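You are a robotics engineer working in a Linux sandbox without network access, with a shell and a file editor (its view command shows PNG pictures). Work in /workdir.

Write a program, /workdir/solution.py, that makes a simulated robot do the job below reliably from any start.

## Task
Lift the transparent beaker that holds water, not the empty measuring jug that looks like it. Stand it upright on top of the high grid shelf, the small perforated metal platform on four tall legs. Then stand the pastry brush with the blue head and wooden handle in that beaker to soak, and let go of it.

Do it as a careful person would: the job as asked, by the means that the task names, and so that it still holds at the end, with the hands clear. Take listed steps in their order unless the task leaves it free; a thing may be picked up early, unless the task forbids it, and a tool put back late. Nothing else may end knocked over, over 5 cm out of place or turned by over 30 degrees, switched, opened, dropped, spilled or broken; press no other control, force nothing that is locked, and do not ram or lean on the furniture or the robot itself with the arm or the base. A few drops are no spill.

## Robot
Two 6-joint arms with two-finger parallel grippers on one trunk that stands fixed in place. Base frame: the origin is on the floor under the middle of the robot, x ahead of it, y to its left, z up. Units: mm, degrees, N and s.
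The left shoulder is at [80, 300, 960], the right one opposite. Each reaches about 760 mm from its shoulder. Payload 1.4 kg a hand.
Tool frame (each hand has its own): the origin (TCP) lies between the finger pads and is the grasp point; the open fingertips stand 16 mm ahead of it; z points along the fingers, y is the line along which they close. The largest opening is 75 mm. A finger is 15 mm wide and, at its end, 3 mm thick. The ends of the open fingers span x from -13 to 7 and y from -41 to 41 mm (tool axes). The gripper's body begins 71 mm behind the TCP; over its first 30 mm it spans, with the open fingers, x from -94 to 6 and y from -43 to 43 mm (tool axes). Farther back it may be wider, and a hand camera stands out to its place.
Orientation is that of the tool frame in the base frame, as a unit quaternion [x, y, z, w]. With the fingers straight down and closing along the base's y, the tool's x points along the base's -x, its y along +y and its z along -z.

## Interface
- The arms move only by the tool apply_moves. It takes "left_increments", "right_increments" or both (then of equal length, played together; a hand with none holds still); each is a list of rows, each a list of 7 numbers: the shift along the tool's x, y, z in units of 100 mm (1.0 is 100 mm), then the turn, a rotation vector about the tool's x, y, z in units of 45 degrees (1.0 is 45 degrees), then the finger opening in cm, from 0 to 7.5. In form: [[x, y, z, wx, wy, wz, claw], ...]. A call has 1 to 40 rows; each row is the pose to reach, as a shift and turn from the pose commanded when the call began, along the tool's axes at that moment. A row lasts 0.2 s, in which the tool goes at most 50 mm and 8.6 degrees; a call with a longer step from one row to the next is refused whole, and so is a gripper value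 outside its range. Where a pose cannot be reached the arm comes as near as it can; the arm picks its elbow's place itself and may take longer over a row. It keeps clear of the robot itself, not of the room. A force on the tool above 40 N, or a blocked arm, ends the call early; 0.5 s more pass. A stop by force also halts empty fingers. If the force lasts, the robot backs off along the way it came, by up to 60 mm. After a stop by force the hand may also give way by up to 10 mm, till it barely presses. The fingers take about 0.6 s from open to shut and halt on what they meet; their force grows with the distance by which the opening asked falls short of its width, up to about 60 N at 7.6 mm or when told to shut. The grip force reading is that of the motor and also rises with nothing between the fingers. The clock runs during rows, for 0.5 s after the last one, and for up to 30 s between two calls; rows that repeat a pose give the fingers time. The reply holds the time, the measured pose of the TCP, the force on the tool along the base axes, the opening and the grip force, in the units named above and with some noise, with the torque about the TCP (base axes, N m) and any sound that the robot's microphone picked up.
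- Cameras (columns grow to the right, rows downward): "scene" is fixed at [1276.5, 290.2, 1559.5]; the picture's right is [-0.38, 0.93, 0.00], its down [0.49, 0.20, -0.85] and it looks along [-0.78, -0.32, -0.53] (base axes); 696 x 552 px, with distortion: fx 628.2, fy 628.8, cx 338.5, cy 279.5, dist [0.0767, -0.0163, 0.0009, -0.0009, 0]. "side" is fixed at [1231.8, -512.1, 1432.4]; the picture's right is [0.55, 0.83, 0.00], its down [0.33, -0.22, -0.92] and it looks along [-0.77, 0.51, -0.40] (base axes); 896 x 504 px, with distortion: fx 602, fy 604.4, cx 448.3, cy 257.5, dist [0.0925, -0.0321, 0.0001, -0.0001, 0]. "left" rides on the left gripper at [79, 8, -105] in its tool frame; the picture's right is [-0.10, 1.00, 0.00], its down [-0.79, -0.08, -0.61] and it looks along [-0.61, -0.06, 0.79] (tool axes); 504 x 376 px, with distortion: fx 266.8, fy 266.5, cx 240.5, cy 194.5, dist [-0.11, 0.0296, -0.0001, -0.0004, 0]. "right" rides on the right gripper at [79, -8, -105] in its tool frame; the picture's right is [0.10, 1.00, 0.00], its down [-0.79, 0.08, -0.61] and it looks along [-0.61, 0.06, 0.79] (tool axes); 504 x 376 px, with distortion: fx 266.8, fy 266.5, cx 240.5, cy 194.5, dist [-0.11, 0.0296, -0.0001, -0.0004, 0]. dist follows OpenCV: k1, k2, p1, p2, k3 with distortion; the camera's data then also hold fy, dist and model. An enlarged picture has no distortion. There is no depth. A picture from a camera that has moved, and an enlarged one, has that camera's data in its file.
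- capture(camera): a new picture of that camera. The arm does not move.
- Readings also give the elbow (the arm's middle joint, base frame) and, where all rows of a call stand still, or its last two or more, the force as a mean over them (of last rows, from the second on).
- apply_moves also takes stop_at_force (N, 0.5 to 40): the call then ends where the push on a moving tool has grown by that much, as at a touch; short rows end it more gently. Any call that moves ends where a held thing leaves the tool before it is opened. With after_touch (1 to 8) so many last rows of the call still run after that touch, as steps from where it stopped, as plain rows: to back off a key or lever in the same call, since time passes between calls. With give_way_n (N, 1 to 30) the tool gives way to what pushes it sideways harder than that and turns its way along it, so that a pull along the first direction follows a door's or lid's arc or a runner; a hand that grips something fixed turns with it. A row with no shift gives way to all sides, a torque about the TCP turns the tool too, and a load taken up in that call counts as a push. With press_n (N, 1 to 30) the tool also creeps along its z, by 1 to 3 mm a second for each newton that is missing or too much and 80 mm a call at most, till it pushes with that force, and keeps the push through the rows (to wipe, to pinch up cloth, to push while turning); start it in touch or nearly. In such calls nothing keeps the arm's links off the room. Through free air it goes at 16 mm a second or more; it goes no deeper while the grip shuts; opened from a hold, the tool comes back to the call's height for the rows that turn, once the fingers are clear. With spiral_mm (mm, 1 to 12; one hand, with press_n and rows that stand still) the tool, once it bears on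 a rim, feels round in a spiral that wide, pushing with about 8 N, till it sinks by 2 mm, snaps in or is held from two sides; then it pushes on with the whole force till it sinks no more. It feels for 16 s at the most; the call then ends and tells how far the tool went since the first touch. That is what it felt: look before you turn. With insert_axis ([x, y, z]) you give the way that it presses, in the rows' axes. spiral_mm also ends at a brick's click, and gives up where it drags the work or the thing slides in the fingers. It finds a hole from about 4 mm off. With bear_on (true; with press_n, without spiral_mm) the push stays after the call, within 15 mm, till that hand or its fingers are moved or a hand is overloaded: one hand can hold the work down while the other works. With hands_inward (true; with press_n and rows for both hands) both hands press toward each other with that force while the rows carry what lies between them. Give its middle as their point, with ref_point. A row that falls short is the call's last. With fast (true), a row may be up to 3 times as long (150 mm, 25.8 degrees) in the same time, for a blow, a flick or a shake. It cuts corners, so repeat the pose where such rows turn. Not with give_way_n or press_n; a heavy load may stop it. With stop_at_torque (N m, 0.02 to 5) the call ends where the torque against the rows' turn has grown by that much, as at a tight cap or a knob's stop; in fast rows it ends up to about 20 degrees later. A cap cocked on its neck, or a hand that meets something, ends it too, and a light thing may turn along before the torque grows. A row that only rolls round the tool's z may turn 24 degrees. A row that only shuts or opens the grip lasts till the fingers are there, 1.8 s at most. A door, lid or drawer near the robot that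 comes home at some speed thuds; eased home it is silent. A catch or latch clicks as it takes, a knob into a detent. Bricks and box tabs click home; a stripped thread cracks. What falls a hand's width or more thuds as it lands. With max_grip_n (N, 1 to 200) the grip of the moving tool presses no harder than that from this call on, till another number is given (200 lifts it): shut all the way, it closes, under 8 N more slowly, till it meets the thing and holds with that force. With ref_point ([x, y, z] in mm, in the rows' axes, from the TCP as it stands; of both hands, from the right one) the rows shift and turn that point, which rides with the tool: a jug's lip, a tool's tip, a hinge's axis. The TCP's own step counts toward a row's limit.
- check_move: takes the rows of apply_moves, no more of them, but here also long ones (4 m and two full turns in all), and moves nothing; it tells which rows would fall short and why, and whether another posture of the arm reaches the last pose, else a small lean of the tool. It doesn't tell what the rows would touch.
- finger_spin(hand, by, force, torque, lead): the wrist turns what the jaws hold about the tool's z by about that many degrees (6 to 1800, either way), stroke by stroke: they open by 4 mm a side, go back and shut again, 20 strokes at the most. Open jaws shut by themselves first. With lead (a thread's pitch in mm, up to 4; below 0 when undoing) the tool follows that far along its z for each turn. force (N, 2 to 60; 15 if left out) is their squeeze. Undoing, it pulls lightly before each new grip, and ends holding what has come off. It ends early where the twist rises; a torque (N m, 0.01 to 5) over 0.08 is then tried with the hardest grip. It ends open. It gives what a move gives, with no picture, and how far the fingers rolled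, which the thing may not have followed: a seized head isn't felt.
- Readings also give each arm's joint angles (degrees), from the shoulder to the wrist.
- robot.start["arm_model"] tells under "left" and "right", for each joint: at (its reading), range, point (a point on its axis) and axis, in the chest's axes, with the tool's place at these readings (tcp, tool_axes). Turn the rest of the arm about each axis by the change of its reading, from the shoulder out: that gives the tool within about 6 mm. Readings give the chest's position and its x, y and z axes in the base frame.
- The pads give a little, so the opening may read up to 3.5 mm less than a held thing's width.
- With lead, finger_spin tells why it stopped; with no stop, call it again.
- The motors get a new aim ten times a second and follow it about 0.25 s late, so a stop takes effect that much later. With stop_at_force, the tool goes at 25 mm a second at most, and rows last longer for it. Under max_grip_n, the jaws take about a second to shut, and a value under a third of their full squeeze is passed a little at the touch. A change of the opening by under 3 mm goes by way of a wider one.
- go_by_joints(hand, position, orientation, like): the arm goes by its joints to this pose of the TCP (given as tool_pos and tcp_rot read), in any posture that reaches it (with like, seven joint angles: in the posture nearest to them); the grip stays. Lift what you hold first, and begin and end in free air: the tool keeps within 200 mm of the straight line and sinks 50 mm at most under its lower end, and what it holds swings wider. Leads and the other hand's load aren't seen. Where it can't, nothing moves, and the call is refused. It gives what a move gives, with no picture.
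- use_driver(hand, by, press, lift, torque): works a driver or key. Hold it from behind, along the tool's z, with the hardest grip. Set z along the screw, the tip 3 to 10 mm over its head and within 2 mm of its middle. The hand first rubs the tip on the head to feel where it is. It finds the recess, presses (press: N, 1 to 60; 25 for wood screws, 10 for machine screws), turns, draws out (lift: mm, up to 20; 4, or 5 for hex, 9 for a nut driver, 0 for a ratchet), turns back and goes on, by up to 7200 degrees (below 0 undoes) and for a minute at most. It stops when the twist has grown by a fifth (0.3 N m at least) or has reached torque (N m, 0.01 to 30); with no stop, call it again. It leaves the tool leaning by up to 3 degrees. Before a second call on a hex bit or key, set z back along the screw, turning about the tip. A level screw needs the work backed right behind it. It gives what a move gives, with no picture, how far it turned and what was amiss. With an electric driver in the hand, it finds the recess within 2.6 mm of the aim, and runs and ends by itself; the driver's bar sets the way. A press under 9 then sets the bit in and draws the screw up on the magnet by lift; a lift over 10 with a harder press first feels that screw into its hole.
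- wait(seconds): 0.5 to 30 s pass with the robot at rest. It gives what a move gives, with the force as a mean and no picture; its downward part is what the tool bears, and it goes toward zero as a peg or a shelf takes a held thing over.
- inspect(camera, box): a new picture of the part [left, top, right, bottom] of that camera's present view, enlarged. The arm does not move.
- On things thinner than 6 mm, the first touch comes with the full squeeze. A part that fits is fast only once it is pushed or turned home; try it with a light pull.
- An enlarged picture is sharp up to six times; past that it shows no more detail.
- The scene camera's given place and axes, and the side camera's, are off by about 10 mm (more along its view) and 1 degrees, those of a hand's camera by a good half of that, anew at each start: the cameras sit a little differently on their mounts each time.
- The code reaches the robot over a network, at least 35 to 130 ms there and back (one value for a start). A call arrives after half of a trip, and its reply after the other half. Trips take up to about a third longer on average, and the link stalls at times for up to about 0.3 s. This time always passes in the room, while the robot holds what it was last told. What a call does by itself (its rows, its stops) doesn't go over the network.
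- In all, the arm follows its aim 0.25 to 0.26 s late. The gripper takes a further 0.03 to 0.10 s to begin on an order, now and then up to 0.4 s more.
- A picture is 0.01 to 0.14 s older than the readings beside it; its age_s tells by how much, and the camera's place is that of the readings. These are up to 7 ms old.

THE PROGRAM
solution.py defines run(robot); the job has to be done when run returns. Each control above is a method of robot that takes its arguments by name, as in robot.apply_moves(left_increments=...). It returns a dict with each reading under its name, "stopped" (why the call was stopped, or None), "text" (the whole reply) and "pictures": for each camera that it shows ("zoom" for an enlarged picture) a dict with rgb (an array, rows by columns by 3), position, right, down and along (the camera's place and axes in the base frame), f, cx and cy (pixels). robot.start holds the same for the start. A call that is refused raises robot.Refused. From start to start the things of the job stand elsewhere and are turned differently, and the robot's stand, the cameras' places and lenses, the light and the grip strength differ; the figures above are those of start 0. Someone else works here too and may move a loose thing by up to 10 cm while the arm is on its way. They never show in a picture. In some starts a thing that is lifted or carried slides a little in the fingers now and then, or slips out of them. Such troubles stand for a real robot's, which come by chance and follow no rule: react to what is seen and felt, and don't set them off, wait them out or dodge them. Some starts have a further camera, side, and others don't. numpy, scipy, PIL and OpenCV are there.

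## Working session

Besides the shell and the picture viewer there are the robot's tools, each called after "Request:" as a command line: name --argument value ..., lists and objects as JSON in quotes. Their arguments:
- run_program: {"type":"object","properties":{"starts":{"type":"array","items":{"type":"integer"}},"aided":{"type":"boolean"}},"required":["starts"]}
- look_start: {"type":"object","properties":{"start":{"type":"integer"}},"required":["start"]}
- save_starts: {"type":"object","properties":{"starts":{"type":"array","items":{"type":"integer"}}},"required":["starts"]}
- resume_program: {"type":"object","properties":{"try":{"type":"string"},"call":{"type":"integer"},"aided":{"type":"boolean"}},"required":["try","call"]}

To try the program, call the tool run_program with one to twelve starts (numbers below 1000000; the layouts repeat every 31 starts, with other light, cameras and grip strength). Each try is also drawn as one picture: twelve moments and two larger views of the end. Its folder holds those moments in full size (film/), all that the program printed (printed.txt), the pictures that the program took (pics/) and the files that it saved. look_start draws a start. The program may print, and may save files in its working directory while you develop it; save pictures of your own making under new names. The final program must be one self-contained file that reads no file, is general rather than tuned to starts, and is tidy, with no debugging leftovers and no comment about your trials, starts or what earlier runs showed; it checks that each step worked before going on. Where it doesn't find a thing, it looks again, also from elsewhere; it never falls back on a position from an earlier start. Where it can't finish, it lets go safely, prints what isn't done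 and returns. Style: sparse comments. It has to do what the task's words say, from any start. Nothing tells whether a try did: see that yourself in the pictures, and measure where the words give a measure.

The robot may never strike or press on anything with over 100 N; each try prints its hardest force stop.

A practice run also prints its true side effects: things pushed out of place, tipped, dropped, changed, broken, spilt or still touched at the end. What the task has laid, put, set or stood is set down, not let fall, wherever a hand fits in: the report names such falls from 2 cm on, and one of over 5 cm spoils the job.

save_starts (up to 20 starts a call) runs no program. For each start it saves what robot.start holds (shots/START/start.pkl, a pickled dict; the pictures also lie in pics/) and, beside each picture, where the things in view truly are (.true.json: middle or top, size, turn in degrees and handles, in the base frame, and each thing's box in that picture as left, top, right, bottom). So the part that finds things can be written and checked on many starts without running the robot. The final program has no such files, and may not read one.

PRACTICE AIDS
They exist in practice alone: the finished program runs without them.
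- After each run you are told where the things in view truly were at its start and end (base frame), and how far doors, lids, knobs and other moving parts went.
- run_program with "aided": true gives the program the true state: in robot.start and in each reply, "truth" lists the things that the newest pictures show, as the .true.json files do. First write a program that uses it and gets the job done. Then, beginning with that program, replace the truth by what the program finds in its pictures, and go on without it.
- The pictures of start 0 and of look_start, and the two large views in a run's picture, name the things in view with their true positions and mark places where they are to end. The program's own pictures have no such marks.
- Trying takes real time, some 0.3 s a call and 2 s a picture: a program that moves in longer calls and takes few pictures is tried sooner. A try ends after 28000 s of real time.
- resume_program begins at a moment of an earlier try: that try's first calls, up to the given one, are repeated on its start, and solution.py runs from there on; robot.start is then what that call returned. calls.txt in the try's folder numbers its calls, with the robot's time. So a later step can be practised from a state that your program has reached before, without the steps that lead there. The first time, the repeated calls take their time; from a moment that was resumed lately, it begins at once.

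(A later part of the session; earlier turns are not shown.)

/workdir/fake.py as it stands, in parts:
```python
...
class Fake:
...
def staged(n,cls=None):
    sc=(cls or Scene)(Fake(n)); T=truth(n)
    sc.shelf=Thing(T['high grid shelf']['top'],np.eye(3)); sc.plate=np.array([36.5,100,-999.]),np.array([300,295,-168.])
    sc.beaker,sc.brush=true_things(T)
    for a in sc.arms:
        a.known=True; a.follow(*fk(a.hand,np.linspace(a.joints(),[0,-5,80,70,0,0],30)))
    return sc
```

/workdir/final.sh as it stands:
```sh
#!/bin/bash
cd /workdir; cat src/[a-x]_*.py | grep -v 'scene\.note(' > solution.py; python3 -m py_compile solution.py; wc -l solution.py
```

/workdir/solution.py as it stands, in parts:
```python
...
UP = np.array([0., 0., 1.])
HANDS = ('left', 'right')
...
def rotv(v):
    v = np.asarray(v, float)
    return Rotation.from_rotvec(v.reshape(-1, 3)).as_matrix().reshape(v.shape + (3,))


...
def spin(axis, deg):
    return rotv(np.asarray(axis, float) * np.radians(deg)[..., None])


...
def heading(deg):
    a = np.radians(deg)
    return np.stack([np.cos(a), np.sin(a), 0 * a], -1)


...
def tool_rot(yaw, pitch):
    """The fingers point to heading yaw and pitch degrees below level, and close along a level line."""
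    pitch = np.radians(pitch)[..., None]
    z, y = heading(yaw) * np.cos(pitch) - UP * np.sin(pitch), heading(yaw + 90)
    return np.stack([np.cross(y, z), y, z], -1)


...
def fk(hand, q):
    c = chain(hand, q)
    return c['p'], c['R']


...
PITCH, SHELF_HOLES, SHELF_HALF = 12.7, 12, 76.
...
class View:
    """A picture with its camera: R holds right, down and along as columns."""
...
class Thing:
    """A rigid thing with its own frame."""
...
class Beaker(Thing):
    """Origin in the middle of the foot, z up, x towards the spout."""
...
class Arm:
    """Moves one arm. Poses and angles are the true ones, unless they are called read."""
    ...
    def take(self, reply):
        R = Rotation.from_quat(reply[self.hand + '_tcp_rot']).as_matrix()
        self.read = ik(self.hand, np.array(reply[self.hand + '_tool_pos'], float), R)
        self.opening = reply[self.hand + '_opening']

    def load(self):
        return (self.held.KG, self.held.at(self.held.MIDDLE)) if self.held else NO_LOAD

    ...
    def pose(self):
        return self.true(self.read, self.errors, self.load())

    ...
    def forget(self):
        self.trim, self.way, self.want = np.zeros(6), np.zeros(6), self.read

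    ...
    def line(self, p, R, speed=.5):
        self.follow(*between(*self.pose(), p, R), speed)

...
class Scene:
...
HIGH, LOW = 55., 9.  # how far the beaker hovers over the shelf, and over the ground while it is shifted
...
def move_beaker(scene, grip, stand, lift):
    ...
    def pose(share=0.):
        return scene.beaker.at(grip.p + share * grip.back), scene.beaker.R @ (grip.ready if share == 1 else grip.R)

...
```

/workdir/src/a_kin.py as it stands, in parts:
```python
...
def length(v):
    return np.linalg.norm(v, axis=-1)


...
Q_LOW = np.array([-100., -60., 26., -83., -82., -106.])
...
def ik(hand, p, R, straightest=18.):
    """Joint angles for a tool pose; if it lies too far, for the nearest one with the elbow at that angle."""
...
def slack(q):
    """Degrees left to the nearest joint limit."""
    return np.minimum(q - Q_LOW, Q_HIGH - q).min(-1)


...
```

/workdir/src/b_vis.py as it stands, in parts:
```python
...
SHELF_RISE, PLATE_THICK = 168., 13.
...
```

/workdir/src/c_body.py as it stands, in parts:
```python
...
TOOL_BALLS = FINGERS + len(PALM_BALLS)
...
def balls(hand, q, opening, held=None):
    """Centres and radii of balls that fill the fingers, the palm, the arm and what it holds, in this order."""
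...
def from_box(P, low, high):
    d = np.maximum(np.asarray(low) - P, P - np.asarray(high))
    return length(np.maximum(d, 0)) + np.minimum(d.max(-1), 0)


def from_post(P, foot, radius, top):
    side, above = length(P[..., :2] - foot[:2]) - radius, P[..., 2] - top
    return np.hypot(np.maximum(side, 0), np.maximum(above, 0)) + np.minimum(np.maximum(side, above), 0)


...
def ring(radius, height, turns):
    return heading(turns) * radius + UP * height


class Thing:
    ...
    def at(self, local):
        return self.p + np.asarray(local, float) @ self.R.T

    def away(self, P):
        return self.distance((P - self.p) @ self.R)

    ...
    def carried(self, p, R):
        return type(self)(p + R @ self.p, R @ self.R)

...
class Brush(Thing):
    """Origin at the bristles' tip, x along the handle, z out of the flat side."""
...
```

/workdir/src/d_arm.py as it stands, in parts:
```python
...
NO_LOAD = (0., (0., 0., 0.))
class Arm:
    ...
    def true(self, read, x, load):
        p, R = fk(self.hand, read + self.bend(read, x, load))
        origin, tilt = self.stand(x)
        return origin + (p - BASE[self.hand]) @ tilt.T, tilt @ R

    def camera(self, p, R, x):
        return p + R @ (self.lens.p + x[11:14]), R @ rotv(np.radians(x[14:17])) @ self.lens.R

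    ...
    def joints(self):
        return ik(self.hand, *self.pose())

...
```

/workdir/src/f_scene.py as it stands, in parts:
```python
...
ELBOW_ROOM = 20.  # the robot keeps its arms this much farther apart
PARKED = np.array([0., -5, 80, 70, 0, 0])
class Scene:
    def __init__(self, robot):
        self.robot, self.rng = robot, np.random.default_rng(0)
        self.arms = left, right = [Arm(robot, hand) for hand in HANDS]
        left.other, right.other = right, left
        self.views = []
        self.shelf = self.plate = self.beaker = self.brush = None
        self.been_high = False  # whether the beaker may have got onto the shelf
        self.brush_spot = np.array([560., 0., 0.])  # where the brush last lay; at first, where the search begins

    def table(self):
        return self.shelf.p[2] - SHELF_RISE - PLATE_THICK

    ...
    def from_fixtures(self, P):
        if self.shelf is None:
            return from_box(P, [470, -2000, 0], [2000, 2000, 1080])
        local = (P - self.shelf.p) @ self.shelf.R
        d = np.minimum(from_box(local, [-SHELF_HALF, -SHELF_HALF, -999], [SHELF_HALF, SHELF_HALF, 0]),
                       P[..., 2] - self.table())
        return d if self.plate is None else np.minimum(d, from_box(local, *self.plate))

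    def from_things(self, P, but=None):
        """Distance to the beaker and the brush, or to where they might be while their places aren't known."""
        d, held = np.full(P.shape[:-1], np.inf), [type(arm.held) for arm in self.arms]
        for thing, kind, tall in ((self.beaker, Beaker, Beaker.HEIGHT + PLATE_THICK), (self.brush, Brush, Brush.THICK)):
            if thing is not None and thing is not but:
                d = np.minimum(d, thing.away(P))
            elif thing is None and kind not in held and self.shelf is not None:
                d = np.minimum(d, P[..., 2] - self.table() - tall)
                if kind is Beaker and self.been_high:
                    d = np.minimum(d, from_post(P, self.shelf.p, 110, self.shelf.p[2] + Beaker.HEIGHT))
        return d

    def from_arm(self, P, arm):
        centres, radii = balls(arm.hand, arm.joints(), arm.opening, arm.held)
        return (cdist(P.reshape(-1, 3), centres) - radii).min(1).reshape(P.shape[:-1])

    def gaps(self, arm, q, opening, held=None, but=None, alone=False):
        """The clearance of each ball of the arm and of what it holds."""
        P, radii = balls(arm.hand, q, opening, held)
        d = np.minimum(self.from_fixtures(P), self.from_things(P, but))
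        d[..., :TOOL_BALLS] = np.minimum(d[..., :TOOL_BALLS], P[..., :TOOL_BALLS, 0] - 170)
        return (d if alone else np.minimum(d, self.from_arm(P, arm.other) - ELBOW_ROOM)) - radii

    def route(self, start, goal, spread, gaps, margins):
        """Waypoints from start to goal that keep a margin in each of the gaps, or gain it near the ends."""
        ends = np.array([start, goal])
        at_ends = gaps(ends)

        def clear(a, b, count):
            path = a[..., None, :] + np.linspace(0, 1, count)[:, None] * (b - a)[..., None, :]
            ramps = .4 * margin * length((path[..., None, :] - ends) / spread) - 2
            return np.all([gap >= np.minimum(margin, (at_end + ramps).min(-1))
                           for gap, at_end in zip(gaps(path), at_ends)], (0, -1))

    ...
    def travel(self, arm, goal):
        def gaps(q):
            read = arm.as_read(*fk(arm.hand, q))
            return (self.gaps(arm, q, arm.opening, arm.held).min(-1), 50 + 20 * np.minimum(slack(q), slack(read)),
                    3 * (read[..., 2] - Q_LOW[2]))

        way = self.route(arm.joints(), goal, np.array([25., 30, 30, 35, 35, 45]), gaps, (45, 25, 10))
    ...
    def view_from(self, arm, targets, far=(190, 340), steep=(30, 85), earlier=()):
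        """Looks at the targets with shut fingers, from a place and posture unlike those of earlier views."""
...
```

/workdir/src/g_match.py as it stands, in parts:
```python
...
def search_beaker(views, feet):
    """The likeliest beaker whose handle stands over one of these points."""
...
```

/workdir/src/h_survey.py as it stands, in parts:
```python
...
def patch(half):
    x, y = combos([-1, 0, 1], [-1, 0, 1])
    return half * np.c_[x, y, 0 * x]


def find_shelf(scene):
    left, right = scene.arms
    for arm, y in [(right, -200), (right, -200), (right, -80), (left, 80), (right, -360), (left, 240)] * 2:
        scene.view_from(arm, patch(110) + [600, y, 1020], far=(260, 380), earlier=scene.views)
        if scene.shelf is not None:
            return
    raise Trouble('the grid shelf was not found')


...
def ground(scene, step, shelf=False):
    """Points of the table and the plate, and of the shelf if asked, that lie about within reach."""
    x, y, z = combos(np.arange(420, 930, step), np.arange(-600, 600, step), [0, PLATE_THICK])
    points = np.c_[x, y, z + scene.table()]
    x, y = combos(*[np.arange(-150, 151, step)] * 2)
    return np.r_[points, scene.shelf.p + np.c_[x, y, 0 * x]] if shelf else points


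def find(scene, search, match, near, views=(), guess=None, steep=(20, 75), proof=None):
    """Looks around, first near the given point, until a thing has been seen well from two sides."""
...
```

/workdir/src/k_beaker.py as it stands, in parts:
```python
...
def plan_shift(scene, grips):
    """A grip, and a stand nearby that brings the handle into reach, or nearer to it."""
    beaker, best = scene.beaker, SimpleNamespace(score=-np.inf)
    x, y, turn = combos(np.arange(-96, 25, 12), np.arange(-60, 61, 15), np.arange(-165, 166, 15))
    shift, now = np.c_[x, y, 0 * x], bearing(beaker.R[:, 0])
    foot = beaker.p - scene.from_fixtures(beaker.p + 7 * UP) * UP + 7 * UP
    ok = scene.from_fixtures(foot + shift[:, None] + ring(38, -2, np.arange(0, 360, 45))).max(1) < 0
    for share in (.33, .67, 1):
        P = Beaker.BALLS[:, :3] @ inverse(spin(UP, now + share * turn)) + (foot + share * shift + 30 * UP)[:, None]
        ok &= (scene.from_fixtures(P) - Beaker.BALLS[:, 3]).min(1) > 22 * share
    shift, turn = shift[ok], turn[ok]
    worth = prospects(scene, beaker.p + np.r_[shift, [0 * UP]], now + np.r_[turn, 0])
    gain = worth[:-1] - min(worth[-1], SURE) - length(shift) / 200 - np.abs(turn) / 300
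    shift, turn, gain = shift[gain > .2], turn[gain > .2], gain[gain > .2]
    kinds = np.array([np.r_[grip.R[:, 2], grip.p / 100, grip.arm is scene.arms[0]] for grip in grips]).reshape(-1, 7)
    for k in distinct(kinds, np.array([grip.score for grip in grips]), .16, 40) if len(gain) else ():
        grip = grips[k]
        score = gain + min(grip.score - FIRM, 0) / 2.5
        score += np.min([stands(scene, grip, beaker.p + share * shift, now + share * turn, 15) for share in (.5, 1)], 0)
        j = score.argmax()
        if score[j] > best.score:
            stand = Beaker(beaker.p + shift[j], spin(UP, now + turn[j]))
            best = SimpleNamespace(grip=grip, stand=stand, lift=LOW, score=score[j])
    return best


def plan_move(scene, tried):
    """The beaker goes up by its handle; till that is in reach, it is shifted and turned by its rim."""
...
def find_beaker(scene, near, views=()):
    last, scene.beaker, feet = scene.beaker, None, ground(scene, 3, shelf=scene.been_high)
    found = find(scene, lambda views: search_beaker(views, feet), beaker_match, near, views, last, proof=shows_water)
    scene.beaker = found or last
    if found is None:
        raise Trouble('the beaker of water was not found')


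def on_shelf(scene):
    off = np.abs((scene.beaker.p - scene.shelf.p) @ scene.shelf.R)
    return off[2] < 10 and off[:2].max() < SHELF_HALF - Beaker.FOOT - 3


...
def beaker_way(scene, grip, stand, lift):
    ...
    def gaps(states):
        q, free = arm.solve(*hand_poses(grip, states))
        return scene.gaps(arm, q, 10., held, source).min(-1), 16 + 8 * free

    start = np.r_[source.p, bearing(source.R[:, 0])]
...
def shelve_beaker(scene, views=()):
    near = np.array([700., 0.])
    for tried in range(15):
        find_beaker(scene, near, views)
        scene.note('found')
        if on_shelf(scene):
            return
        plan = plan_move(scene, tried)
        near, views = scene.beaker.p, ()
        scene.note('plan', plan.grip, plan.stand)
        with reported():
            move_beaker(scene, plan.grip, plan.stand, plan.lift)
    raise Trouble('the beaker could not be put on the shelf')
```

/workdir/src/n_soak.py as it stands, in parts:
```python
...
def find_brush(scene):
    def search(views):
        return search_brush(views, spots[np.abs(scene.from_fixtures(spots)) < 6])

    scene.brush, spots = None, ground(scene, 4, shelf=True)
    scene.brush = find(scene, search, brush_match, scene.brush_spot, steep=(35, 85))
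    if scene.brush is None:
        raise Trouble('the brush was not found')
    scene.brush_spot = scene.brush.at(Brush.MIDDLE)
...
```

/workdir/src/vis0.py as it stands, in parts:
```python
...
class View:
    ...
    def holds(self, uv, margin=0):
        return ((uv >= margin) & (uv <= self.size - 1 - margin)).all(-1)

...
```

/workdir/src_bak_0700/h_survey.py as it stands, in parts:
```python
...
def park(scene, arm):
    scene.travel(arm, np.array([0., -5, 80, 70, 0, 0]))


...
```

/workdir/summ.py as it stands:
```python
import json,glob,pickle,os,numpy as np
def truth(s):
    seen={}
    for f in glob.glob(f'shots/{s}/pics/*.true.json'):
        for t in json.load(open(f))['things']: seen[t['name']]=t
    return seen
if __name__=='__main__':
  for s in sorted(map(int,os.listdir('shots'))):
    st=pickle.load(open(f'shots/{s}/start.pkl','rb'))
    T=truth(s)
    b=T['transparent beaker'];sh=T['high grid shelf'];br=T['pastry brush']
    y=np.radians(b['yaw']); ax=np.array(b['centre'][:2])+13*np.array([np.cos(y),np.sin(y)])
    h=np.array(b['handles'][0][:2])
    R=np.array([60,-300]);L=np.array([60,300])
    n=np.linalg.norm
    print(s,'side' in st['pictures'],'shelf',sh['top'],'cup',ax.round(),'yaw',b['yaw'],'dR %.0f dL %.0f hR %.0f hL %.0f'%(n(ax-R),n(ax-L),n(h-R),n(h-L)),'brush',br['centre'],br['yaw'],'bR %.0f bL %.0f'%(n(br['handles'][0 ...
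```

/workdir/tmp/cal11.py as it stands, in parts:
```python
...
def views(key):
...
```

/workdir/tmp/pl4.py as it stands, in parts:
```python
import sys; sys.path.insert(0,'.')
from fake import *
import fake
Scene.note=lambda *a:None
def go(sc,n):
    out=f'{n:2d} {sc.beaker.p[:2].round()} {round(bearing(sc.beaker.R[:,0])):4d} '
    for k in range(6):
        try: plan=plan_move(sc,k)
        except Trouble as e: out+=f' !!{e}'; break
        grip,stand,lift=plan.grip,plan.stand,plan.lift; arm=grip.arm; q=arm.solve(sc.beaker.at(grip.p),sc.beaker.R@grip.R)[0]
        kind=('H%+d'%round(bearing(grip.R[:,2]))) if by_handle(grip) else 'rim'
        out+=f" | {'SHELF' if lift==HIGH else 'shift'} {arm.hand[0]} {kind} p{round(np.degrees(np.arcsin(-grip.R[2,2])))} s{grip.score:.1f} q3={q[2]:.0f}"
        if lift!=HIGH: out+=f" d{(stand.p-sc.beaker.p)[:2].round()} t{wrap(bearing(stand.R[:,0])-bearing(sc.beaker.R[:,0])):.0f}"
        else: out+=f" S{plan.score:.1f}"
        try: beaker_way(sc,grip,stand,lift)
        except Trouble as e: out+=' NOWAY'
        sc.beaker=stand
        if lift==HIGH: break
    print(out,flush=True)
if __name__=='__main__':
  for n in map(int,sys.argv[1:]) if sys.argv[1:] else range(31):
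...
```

```bash
cd /workdir && cat tmp/dg_head.py | cut -c1-220; cat tmp/dg3.py tmp/dgset.sh
```

```text
np.set_printoptions(suppress=True,linewidth=220,precision=1)
class H:
    def __init__(s,robot,aim,claw):
        s.robot=robot; s.p,s.R=fk('right',np.array(aim)); s.claw=claw; s.r=robot.start; s.show()
    def show(s,tag=''):
        r=s.r; s.at=np.array(r['right_tool_pos']); s.rot=Rotation.from_quat(r['right_tcp_rot']).as_matrix()
        t='%s t %.1f %s hd %.0f pitch %.0f open %.1f grip %.0f %s'%(tag,r['time'],s.at,bearing(s.rot[:,2]),-np.degrees(np.arcsin(s.rot[2,2])),r['right_opening'],r['right_grasp_force'],(r['stopped'] or '')[:70])
        T={t['name']:t for t in s.robot.capture(camera='right').get('truth',[])}
        s.b=b=T.get('transparent beaker')
        if b: t+=' | %s yaw %s tilt %s'%(np.array(b['centre'])-s.at,b['yaw'],b['tilt'])
        print(t,flush=True)
    def go(s,d=(0,0,0),w=(0,0,0),n=6,hold=0,claw=None,tag='',show=True):
        if claw is not None: s.claw=claw
        d,w=np.array(d,float),np.radians(w); u=np.r_[np.linspace(0,1,n+1)[1:],[1]*hold]; u=u*u*(3-2*u)
        s.r=s.robot.apply_moves(right_increments=[[*(s.R.T@d*k/100),*(s.R.T@w*k/(np.pi/4)),s.claw/10] for k in u],max_grip_n=200)
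        s.p,s.R=s.p+d,rotv(w)@s.R
        if show: s.show(tag)
        return s.r['stopped']
def carry(h):
    h.go(claw=0,n=7,tag='shut')
    h.go([0,0,70],[0,-4,0],n=16,hold=3,tag='raised')
    for k in range(3):
        if h.go([-3,29,41],[0,-1,0],n=12,hold=2,tag='leg') or h.r['right_opening']<3: return
def run(robot):
    h=H(robot,[22.2,44.6,70.6,.3,-16.6,7.5],34)
    h.go([0,0,-20],claw=34,show=False)
    if PITCH: h.go(w=[0,PITCH,0],n=8,show=False)
    if TURN>45: h.go(86*(heading(57)-heading(40)),claw=24,n=8,hold=1,tag='turn')
    for k in range(5):
        yaw=h.b['yaw']; left=yaw-(TURN+4)
        if abs(left)<3: break
        step=np.clip(left*1.1+3*np.sign(left),-20,20)
        h.go(86*(heading(yaw)-heading(yaw-step)),claw=24,n=8,hold=1,tag='turn')
    for k in range(3):
        yaw=h.b['yaw']; handle=np.array(h.b['centre'])-73.5*heading(yaw)
        goal=handle+OFF+DEEP*heading(bearing(h.rot[:,2]))+[0,0,HIGH]
        h.go((goal-h.at)*[1,1,.8],claw=30,n=8,hold=3,tag='place')
    carry(h)
OFF=np.array([-38.3,-63.7,13.4])+73.5*heading(57)
#!/bin/bash
cd /workdir; cat src/a_kin.py tmp/dg_head.py tmp/dg3.py > solution.py; echo "TURN,DEEP,HIGH,PITCH=$1,$2,$3,${4:-0}" >> solution.py
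```

```bash
cd /workdir && cat > tmp/mkdg.py <<'EOF'
"""mkdg.py RUN CALL : writes tmp/state.py that rebuilds the scene at that call"""
import sys; sys.path.insert(0,'.')
from fake import *
run,call=sys.argv[1],int(sys.argv[2])
d=pickle.load(open(f'runs/{run}/views.pkl','rb'))
calls=[l.split() for l in open(f'runs/{run}/calls.txt') if l.split() and l.split()[0].isdigit()]
n=sum(c[-1]=='apply_moves' for c in calls if int(c[0])<=call)
st={}
for k,h in enumerate(HANDS):
    pic=next(v for v in d['views'] if v['hand']==h); p,R=pic['tool']; x=d['errors'][k]; v=View(pic)
    last=[e for e in d['log'][:n] if e[0]==h][-1]
    st[h]=dict(errors=x.tolist(),lp=(R.T@(v.p-p)-x[11:14]).tolist(),lR=(R.T@v.R).tolist(),f=v.f.tolist(),c=v.c.tolist(),dist=v.dist.tolist(),aim=last[3][-1].tolist(),trim=last[4].tolist())
    st[h]['lR']=(rotv(np.radians(x[14:17])).T@R.T@v.R).tolist()
open('tmp/state.py','w').write(f'''
ST={st!r}
def rebuild(robot):
    sc=Scene.__new__(Scene); sc.robot,sc.rng,sc.views,sc.arms=robot,np.random.default_rng(0),[],[]
    for h in HANDS:
        a=Arm.__new__(Arm); s=ST[h]; a.robot,a.hand,a.errors,a.held,a.known=robot,h,np.array(s['errors']),None,True
        a.take(robot.start); a.forget(); a.aim=np.array(s['aim']); a.trim=np.array(s['trim']); a.claw=a.opening if a.opening>3 else 0.
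        v=View.__new__(View); v.p,v.R,v.f,v.c,v.dist,v.size=[np.array(x) for x in (s['lp'],s['lR'],s['f'],s['c'],s['dist'],[504,376])]; a.lens=v; sc.arms.append(a)
    sc.arms[0].other,sc.arms[1].other=sc.arms[::-1]
    sc.shelf=Thing({d['shelf'][0].tolist()},{d['shelf'][1].tolist()}); sc.plate=np.array({d['plate'][0].tolist()}),np.array({d['plate'][1].tolist()})
    sc.beaker=sc.brush=None; sc.been_high=False; sc.brush_spot=np.array([560.,0,0]); sc.T={{}}; sc.T0={{}}; sc.off=np.zeros(3); sc.calibrate=lambda:None
    return sc
''')
print(n,len(d['log']),st['right']['aim'])
EOF
sed -n '248,256p' runs/053_start95/calls.txt; python tmp/mkdg.py 053_start95 254
cat > tmp/dg5.py <<'EOF'

_send=Arm.send
def send(arm,aims,**o):
    try: _send(arm,aims,**o)
    finally:
        if arm.held: print('     sent',arm.pose()[0],'open',arm.opening,flush=True)
Arm.send=send
def run(robot):
    sc=rebuild(robot); arm=sc.arms[1]
    sc.beaker=Beaker([714.7,-22.2,871.9],spin(UP,28))
    R=tool_rot(np.array(TURN*1.),np.array(PITCH*1.))
    grip=SimpleNamespace(arm=arm,p=np.array([-86.5,0,HEIGHT])+DEEP*heading(TURN),R=R,ready=R,back=12*UP-65*heading(TURN),opening=34.)
    global by_handle
    by_handle=lambda g:True
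    sc.travel=lambda a,q:a.line(*fk(a.hand,q),.4)
    try: move_beaker(sc,grip,Beaker([629.1,-254.2,1040.8],spin(UP,5)),HIGH)
    except Trouble as t: print('!!',t)
EOF
cat > tmp/dgrun.sh <<'EOF'
#!/bin/bash
cd /workdir; cat src/[a-x]_*.py tmp/dev_common.py tmp/state.py tmp/dg5.py > solution.py; echo "TURN,DEEP,HEIGHT,PITCH=$1,$2,$3,$4" >> solution.py; python -m py_compile solution.py
EOF
chmod +x tmp/dgrun.sh; tmp/dgrun.sh 0 11 66 20
```

```text
248 516.8 s apply_moves
249 519.0 s apply_moves
250 519.2 s check_move
251 525.3 s apply_moves
252 525.4 s check_move
253 528.8 s apply_moves
254 529.8 s wait
255 529.9 s capture
256 530.1 s check_move
116 194 [18.924416099601796, 26.72838498541932, 102.01287275257928, -12.351545341960417, 9.47801536266982, -5.110478500721678]
```

Request:
resume_program --try "053_start95" --call 254 --aided true

```text
start 95: the program ran to its end; ended at 578 s after 30 calls; force stops 0; side effects: beaker tipped; spilled 149 ml or g; beaker was dropped, not set down; something was spilt; picture: runs/054_start95/film.png
truly, at the start (base frame, mm): transparent beaker middle [775.0, -71.0, 928.0], turned 91.0 degrees; high grid shelf top [631.0, -252.0, 1041.0], turned 0.0 degrees; pastry brush middle [620.0, 103.0, 866.0], turned -104.0 degrees; beaker top [775.0, -58.0, 877.0], turned 91.0 degrees; measuring cup middle [757.0, 296.0, 877.0], turned 0.0 degrees; wax paper box lid middle [772.0, 520.0, 919.0], turned to 18.6 degrees (shut 0.0, open 130.0); wax paper box middle [769.0, 532.0, 886.0], turned 18.0 degrees; wax paper roll middle [768.0, 534.0, 883.0], turned 18.0 degrees
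truly, at the end (base frame, mm): transparent beaker middle [-245.0, -732.0, 44.0], turned -80.0 degrees; high grid shelf top [631.0, -252.0, 1041.0], turned 0.0 degrees; pastry brush middle [620.0, 103.0, 866.0], turned -104.0 degrees; measuring cup middle [828.0, 113.0, 882.0], turned 63.0 degrees; measuring cup middle [821.0, 108.0, 875.0], turned 63.0 degrees; measuring cup middle [757.0, 296.0, 877.0], turned 0.0 degrees
truly, parts that move: wax paper box lid turns from 0 (shut) to 130 (open) degrees: 18.6 at the start, 18.6 to 18.6 on the way, 18.6 at the end
    sight ev 0.70 handle 0.98/1.00 moved [-0.1 -1.9  2.2] tilt 0
    sight ev 0.68 handle 0.98/0.98 moved [ 0.7  2.  -0.5] tilt 0
    shut  open right 19.4
     sent [639.5 -61.2 966.2] open 19.4
    raised  open right 19.4
    #2 hang [0.57] moved [0.9 0.8 1.9] tilt 2 turn -1 at [-75.   1.  66.]
     sent [ 610.4  -58.3 1030.2] open 19.4
     sent [ 585.2  -55.4 1127.8] open 0.0
!! the right arm was stopped: stopped in row 14 (right hand): the held thing left the tool; the commanded pose is now the measured one
```

```bash
cd /workdir && python - <<'EOF'
def sub(f,a,b):
    s=open('src/'+f).read(); assert s.count(a)==1,(f,a,s.count(a)); open('src/'+f,'w').write(s.replace(a,b))
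sub('k_beaker.py','''    foot = beaker.p - scene.from_fixtures(beaker.p + 7 * UP) * UP + 7 * UP
    ok = scene.from_fixtures(foot + shift[:, None] + ring(38, -2, np.arange(0, 360, 45))).max(1) < 0
''','''    levels = scene.table() + np.array([0, PLATE_THICK, PLATE_THICK + SHELF_RISE])
    foot = np.r_[beaker.p[:2], levels[np.abs(levels - beaker.p[2]).argmin()]]
    ok = scene.from_fixtures(foot + shift[:, None] + ring(38, -2, np.arange(0, 360, 45))).max(1) < 0
    ok &= foot[0] + x > scene.shelf.p[0] - 30  # stay well over the table
    ok |= length(shift) == 0
''')
sub('k_beaker.py','''def on_shelf(scene):
''','''def survey_footing(scene):
    """Looks down at the plate under the beaker if its edges are not known that far."""
    for arm in scene.arms:
        if scene.from_fixtures(scene.beaker.at(ring(32, -6, np.arange(0, 360, 45)))).max() > 0:
            scene.view_from(arm, scene.beaker.p + patch(90), steep=(50, 85), earlier=scene.views[-3:])


def on_shelf(scene):
''')
sub('k_beaker.py','''        plan = plan_move(scene, tried)
        near, views''','''        survey_footing(scene)
        plan = plan_move(scene, tried)
        near, views''')
EOF
grep -n 'blocked' -B1 runs/053_start101/printed.txt | cut -c1-330; cat > tmp/blk.py <<'EOF'
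import sys; sys.path.insert(0,'.')
from fake import *
d=pickle.load(open('runs/053_start101/views.pkl','rb')); sc=staged(8); sc.shelf=Thing(*d['shelf']); sc.brush=None
for a,x in zip(sc.arms,d['errors']): a.errors=x
L=d['log']
k=next(i for i,e in enumerate(L) if np.abs(e[2]-[30.,35.3,69.6,-12.1,-15.4,-23.]).max()<.11 and len(e[3])>20)
arm=sc.arms[1]
for e in L[k-4:k+3]:
    p,R=arm.true(e[2],arm.errors,NO_LOAD); P,r=balls('right',ik('right',p,R),24.); g=sc.from_fixtures(P)-r
    print(e[0],len(e[3]),'was',e[2],'tcp',p,'aimed',arm.true(e[3][-1],arm.errors,NO_LOAD)[0],'gap',g.min().round(),g.argmin(),'trim',e[4])
EOF
python tmp/blk.py
```

```text
19-   !! t=460  was [ 30.   35.3  69.6 -12.1 -15.4 -23. ] from [ 30.3  35.   69.1 -12.2 -16.2 -23.7] to [ 35.2  28.8  85.8 -19.2 -25.4 -84.7] 32 read [ 36.4  34.8  88.2 -12.8 -17.4 -72.3] F [-0.8, -0.8, -1.1] other [ 1.7 -2.  76.8 73.3 -3.2  2.4]
20:the right arm was stopped: stopped in row 32 (right hand): the arm was blocked (hand on something outside); the commanded pose is now the measured one
right 7 was [28.8 49.7 59.3 -6.2 -6.1 -0.1] tcp [692.3  10.7 982.1] aimed [692.2   9.6 981.3] gap 49.0 42 trim [0. 0. 0. 0. 0. 0.]
right 7 was [28.8 49.7 59.4 -6.3 -6.1 -0.2] tcp [692.4  10.3 981.9] aimed [692.2   9.6 981.3] gap 49.0 42 trim [0. 0. 0. 0. 0. 0.]
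right 20 was [28.8 49.7 59.5 -6.3 -6.1 -0.2] tcp [692.4  10.2 981.8] aimed [ 663.9   -1.3 1018.1] gap 49.0 42 trim [0. 0. 0. 0. 0. 0.]
right 16 was [29.  41.1 67.4 -5.1 -6.1 -0.1] tcp [ 665.6   -1.1 1010.2] aimed [ 671.8  -31.7 1098.6] gap 38.0 42 trim [0. 0. 0. 0. 0. 0.]
right 32 was [ 30.   35.3  69.6 -12.1 -15.4 -23. ] tcp [ 672.7  -32.1 1090.6] aimed [ 633.9  -48.1 1096. ] gap -5.0 42 trim [0. 0. 0. 0. 0. 0.]
right 18 was [ 36.4  34.8  88.2 -12.8 -17.4 -72.3] tcp [620.5 -17.6 979. ] aimed [ 622.1  -15.4 1029.9] gap -13.0 42 trim [0. 0. 0. 0. 0. 0.]
right 21 was [ 32.9  29.3  86.4 -14.1  -9.  -39.5] tcp [ 623.2  -16.7 1029.3] aimed [ 610.1   -5.1 1088. ] gap -1.0 42 trim [0. 0. 0. 0. 0. 0.]
```

```bash
cd /workdir && grep -n 'from_things\|\.gaps(' src/[a-x]_*.py | cut -c1-170; python - <<'EOF'
def sub(f,a,b):
    s=open('src/'+f).read(); assert s.count(a)==1,(f,a,s.count(a)); open('src/'+f,'w').write(s.replace(a,b))
s=open('src/f_scene.py').read()
a=s[s.index('    def from_things('):s.index('    def from_arm(')]
sub('f_scene.py',a,'''    def from_things(self, P, but=None):
        """Distances to the beaker and the brush as last seen, and to where they might be while that isn't known."""
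        d = [thing.away(P) for thing in (self.beaker or self.former, self.brush) if thing not in (None, but)]
        held = [type(arm.held) for arm in self.arms]
        if self.shelf and not self.brush and Brush not in held:
            d.append(P[..., 2] - self.table() - Brush.THICK)
        if self.shelf and not self.beaker and Beaker not in held:
            d.append(P[..., 2] - self.table() - PLATE_THICK - Beaker.HEIGHT)
            if self.been_high:
                d.append(from_post(P, self.shelf.p, 110, self.shelf.p[2] + Beaker.HEIGHT))
        return d

''')
a=s[s.index('    def gaps(self'):s.index('    def route(')]
sub('f_scene.py',a,'''    def clearances(self, arm, q, opening, held=None, but=None, alone=False):
        """Per obstacle, the clearance of each ball of the arm and of what it holds."""
        P, radii = balls(arm.hand, q, opening, held)
        trunk = np.where(np.arange(len(radii)) < TOOL_BALLS, P[..., 0] - 170, np.inf)
        other = [] if alone else [self.from_arm(P, arm.other) - ELBOW_ROOM]
        return np.array([self.from_fixtures(P), trunk, *self.from_things(P, but), *other]) - radii

    def gaps(self, *posture, **options):
        return self.clearances(*posture, **options).min(0)

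''')
sub('f_scene.py','''            return (self.gaps(arm, q, arm.opening, arm.held).min(-1), 50 + 20 * np.minimum(slack(q), slack(read)),
                    3 * (read[..., 2] - Q_LOW[2]))
''','''            return (*self.clearances(arm, q, arm.opening, arm.held).min(-1),
                    50 + 20 * np.minimum(slack(q), slack(read)), 3 * (read[..., 2] - Q_LOW[2]))
''')
sub('f_scene.py','''        self.been_high = False''','''        self.former = None  # the beaker as last seen, while it is looked for again
        self.been_high = False''')
sub('k_beaker.py','''    last, scene.beaker, feet = scene.beaker, None, ground(scene, 3, shelf=scene.been_high)
    found = find(scene, lambda views: search_beaker(views, feet), beaker_match, near, views, last, proof=shows_water)
    scene.beaker = found or last
''','''    def search(views):
        return search_beaker(views, feet)

    scene.former, scene.beaker, feet = scene.beaker, None, ground(scene, 3, shelf=scene.been_high)
    found = find(scene, search, beaker_match, near, views, scene.former, proof=shows_water)
    scene.beaker, scene.former = found or scene.former, None
''')
sub('k_beaker.py','''        return scene.gaps(arm, q, 10., held, source).min(-1), 16 + 8 * free
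''','''        return *scene.clearances(arm, q, 10., held, source).min(-1), 16 + 8 * free
''')
EOF
sed -i 's/sc.beaker=sc.brush=None;/sc.beaker=sc.brush=sc.former=None;/' tmp/mkdg.py
cat > tmp/scan.py <<'EOF'
"""least clearance between the arm (not fingers) and the shelf over all sent rows"""
import sys; sys.path.insert(0,'.')
from fake import *
sc=staged(8)
for f in sorted(sum([glob.glob(f'runs/{r}_*/views.pkl') for r in sys.argv[1:]],[])):
    d=pickle.load(open(f,'rb')); sp,sR=d['shelf']; out=[]
    if 'log' not in d: continue
    for a,x in zip(sc.arms,d['errors']): a.errors=x
    for k,e in enumerate(d['log']):
        arm=sc.arms[e[0]=='right']; p,R=arm.true(np.r_[[e[2]],e[3]],arm.errors,NO_LOAD); P,r=balls(e[0],ik(e[0],p,R),20.)
        g=from_box((P-sp)@sR,[-76,-76,-999],[76,76,0])-r
        if g.min()<8: out.append(f'{k}:{e[0][0]} ball{g.min(0).argmin()} {g.min():.0f}')
    print(f.split('/')[1],out[:8])
EOF
python tmp/scan.py 044 045 053; python tmp/pl4.py 0 2 8 25 18 | cut -c1-250
```

```text
src/f_scene.py:96:    def from_things(self, P, but=None):
src/f_scene.py:115:        d = np.minimum(self.from_fixtures(P), self.from_things(P, but))
src/f_scene.py:167:            return (self.gaps(arm, q, arm.opening, arm.held).min(-1), 50 + 20 * np.minimum(slack(q), slack(read)),
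src/f_scene.py:212:        score[self.gaps(arm, q, arm.opening, arm.held).min(-1) < (28 if arm.known else 40)] = -np.inf
src/k_beaker.py:50:    gap = scene.gaps(arm, q[ok], opening, None, but, alone=True).min(-1)
src/k_beaker.py:200:        return scene.gaps(arm, q, 10., held, source).min(-1), 16 + 8 * free
src/m_brush.py:104:            room = min(scene.gaps(giver, own[j], 20., held, scene.brush, True).min(), apart.min() - ELBOW_ROOM,
src/m_brush.py:105:                       scene.gaps(taker, postures, BRUSH_OPENING, None, scene.brush, True).min())
src/m_brush.py:131:            gap = np.minimum(scene.gaps(arm, q[ok], opening, None, brush, True), brush.away(P) - radii + 3)
044_start63 ['33:r ball38 7', '34:r ball38 7', '35:r ball38 7']
044_start64 ['66:r ball45 6', '67:r ball45 4', '68:r ball45 5', '69:r ball45 7']
044_start70 ['1:r ball43 2', '109:r ball42 1', '110:r ball42 5', '190:r ball42 -13', '191:r ball42 6']
044_start80 []
044_start83 []
044_start88 []
044_start91 []
044_start92 ['54:r ball45 3', '55:r ball45 5', '56:r ball45 8']
045_start101 ['1:r ball43 -1', '170:r ball33 3', '171:r ball33 3', '172:r ball33 3', '173:r ball33 3', '174:r ball33 3', '175:r ball33 2', '176:r ball33 2']
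045_start102 ['1:r ball13 2']
045_start109 []
045_start118 []
045_start119 ['123:r ball42 -10']
045_start123 ['48:r ball45 8', '144:l ball34 6', '145:l ball34 4', '146:l ball34 8', '147:l ball34 5', '148:l ball34 7', '149:l ball34 6', '150:l ball34 6']
045_start94 []
045_start95 ['39:r ball45 6', '40:r ball45 6', '51:r ball45 8']
053_start101 ['1:r ball43 -0', '42:r ball38 4', '43:r ball38 5', '91:r ball42 -4', '92:r ball42 -13', '93:r ball42 -13', '94:r ball42 -1']
053_start125 ['41:r ball38 7', '42:r ball38 7']
053_start129 ['42:r ball38 7', '43:r ball38 8']
053_start142 []
053_start149 []
053_start95 ['41:r ball45 2', '42:r ball45 3']
 0 [783. -72.]   -4  | SHELF r H+0 p25 s9.7 q3=49 S9.7
 2 [775. -58.]   91  | shift r rim p15 s1.1 q3=31 d[-60.   0.] t-30 | shift l rim p15 s2.0 q3=32 d[ 0. 60.] t-30 | SHELF r H+0 p25 s9.7 q3=79 S9.7
 8 [720. -23.]  173  | shift l rim p15 s3.5 q3=37 d[-12.   0.] t-30 | shift l rim p17 s4.1 q3=35 d[0. 0.] t-30 | shift l rim p15 s3.5 q3=38 d[ 0. 30.] t-45 | shift l rim p20 s4.5 q3=38 d[ 0. 45.] t-45 | SHELF r H+0 p25 s9.7 q3=72 S9.7
25 [687. -14.] -179  | shift l rim p20 s5.0 q3=39 d[-24. -15.] t-60 | shift l rim p15 s3.5 q3=59 d[ 0. 30.] t-60 | shift l rim p22 s5.5 q3=47 d[0. 0.] t-45 | SHELF r H+0 p25 s9.7 q3=94 S9.7
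18 [764. -15.]  106  | shift l rim p7 s-1.9 q3=26 d[-48.  15.] t-30 | shift l rim p17 s3.0 q3=40 d[ 0. 45.] t-45 | SHELF r H+0 p25 s9.5 q3=71 S9.5
```

```bash
cd /workdir && python - <<'EOF'
def sub(f,a,b):
    s=open('src/'+f).read(); assert s.count(a)==1,(f,a,s.count(a)); open('src/'+f,'w').write(s.replace(a,b))
sub('h_survey.py','''    left, right = scene.arms
    for arm, y in''','''    left, right = scene.arms
    scene.park(left)
    scene.park(right)
    for arm, y in''')
EOF
cat > tmp/pl5.py <<'EOF'
import sys; sys.path.insert(0,'.')
from fake import *
import fake
Scene.note=lambda *a:None
fake.sight_beaker=lambda sc,grip:None
fake.sight_held=lambda sc,grip:grip.arm.held.carried(*grip.arm.pose())
Scene.look=lambda s,arm:SimpleNamespace(p=arm.camera(*arm.pose(),arm.errors)[0],read=arm.read,arm=arm)
G={}
_send=Arm.send
def send(arm,aims,**o):
    p,R=arm.true(aims,arm.errors,arm.load()); P,r=balls(arm.hand,ik(arm.hand,p,R),arm.opening)
    G[G['tag']]=min(G.get(G['tag'],99),(from_box(P-G['shelf'],[-76,-76,-999],[76,76,0])-r).min()); _send(arm,aims,**o)
Arm.send=send
def go(n):
    G.clear(); T=truth(n); G['shelf']=np.array(T['high grid shelf']['top']); G['tag']='first'; t=time.time()
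    sc=Scene(Fake(n)); sc.park(sc.arms[0]); sc.park(sc.arms[1]); G['tag']='look'
    for y in (-200,-80): assert sc.view_from(sc.arms[1],patch(110)+[600,y,1020],far=(260,380))
    sc=staged(n); sc.brush=None; out=''
    for k in range(6):
        plan=plan_move(sc,k); arm=plan.grip.arm; g=arm.grip; arm.grip=lambda o,g=g:g(o or 6.); G['tag']='move'
        try: move_beaker(sc,plan.grip,plan.stand,plan.lift); out+=' ok'
        except Trouble as e: out+=f' !!{e}'; continue
        finally: arm.grip=g
        G['tag']='refind'; sc.been_high=plan.lift==HIGH; sc.former,sc.beaker=sc.beaker,None
        for a in sc.arms[::-1]: out+='v' if sc.view_from(a,sc.former.at(Beaker.MARKS),(190,350),(20,75)) else 'X'
        sc.beaker,sc.former=sc.former,None
        if plan.lift==HIGH: break
    print(n,out,{k:round(v) for k,v in G.items() if k not in('tag','shelf')},'%.0fs'%(time.time()-t),flush=True)
for n in map(int,sys.argv[1:]): go(n)
EOF
(python tmp/pl5.py 0 1 2 3 5 8 9 16 18 > tmp/o1.txt 2>&1 &) ; timeout 300 python tmp/pl5.py 20 21 23 25 26 28 29 30; sleep 8; cat tmp/o1.txt
```

```text
20  okvv okvv okvv {'first': 48, 'look': 47, 'move': 47, 'refind': 46} 6s
21  okvv okvv {'first': 49, 'look': 47, 'move': 47, 'refind': 43} 5s
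23  okvv okvv okvv {'first': 7, 'look': 7, 'move': 30, 'refind': 28} 4s
25  okvv okvv okvv okvv {'first': 51, 'look': 50, 'move': 22, 'refind': 46} 8s
26  okvv okvv okvv {'first': 51, 'look': 50, 'move': 43, 'refind': 47} 6s
28  okvv {'first': 44, 'look': 44, 'move': 10, 'refind': 87} 2s
29  okvv okvv okvv {'first': 51, 'look': 51, 'move': 21, 'refind': 48} 6s
30  okvv okvv okvv {'first': 50, 'look': 49, 'move': 17, 'refind': 43} 7s
0  okvv {'first': 7, 'look': 7, 'move': 52, 'refind': 92} 2s
1  okvv okvv okvv okvv {'first': 48, 'look': 47, 'move': 18, 'refind': 30} 8s
2  okvv okvv okvv {'first': 7, 'look': 7, 'move': 11, 'refind': 46} 4s
3  okvv okvv {'first': 19, 'look': 19, 'move': 62, 'refind': 47} 3s
5  okvv okvv {'first': 49, 'look': 47, 'move': 14, 'refind': 69} 4s
8  okvv okvv okvv okvv okvv {'first': 13, 'look': 13, 'move': 30, 'refind': 31} 7s
9  okvv okvv {'first': 18, 'look': 18, 'move': 41, 'refind': 42} 3s
16  okvv okvv {'first': 48, 'look': 47, 'move': 43, 'refind': 42} 4s
18  okvv okvv okvv {'first': 13, 'look': 13, 'move': 18, 'refind': 30} 4s
```

```bash
cd /workdir && cat > tmp/first.py <<'EOF'
import sys; sys.path.insert(0,'.')
from fake import *
for n in (0,20,8,3,1):
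    T=truth(n); S=np.array(T['high grid shelf']['top']); sc=Scene(Fake(n)); arm=sc.arms[1]
    q=np.linspace(arm.joints(),PARKED,9); P,r=balls('right',q,75.); g=from_box(P-S,[-76,-76,-999],[76,76,0])-r
    print(n,S,arm.pose()[0],g.min(1).round(),g.argmin(1),(sc.from_fixtures(P)-r).min(1).round())
print(fk('right',q)[0])
EOF
python tmp/first.py
```

```text
0 [ 631. -252. 1041.] [ 398.1 -301.5  885. ] [  6.  29.  56.  64.  82. 111. 136. 152. 174.] [43 43 35 13 13 13  3  1  1] [-69. -33. -30. -22.  -5.  20.  42.  61.  80.]
20 [ 581. -252. 1041.] [ 305.5 -300.8  884.6] [ 48.  51.  68.  68.  71.  91. 105. 113. 130.] [43 43 43 13 13 13  3  1  1] [12.  5. 16. 31. 27. 39. 59. 70. 80.]
8 [ 631. -202. 1041.] [ 396.4 -301.6  884.4] [ 13.  33.  60.  65.  82. 110. 136. 152. 174.] [43 43 35 13 13 13  6  1  1] [-70. -33. -29. -21.  -6.  20.  42.  61.  80.]
3 [ 581. -152. 1041.] [ 397.3 -300.4  885.1] [ 21.  19.  19.  23.  48.  75.  94. 110. 134.] [13 13 13 13 13  6  3  1  1] [-69. -33. -30. -22.  -5.  20.  43.  61.  80.]
1 [ 581. -252. 1041.] [ 305.  -299.4  884.5] [ 48.  51.  68.  68.  71.  91. 105. 113. 130.] [43 43 43 13 13 13  3  1  1] [12.  5. 16. 31. 27. 38. 59. 70. 80.]
[[ 305.  -299.4  884.5]
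 [ 325.5 -299.5  909.4]
 [ 343.  -299.5  936.4]
 [ 357.5 -299.6  965.1]
 [ 368.7 -299.7  995.2]
 [ 376.6 -299.8 1026.3]
 [ 381.2 -299.8 1058. ]
 [ 382.3 -299.9 1090. ]
 [ 380.1 -300.  1122. ]]
```

```bash
cd /workdir && ./final.sh && python tmp/unused.py; cp solution.py tmp/final_1500.py; cp -r src src_bak_1500; grep -c 'note' solution.py
```

```text
1921 solution.py
0
```

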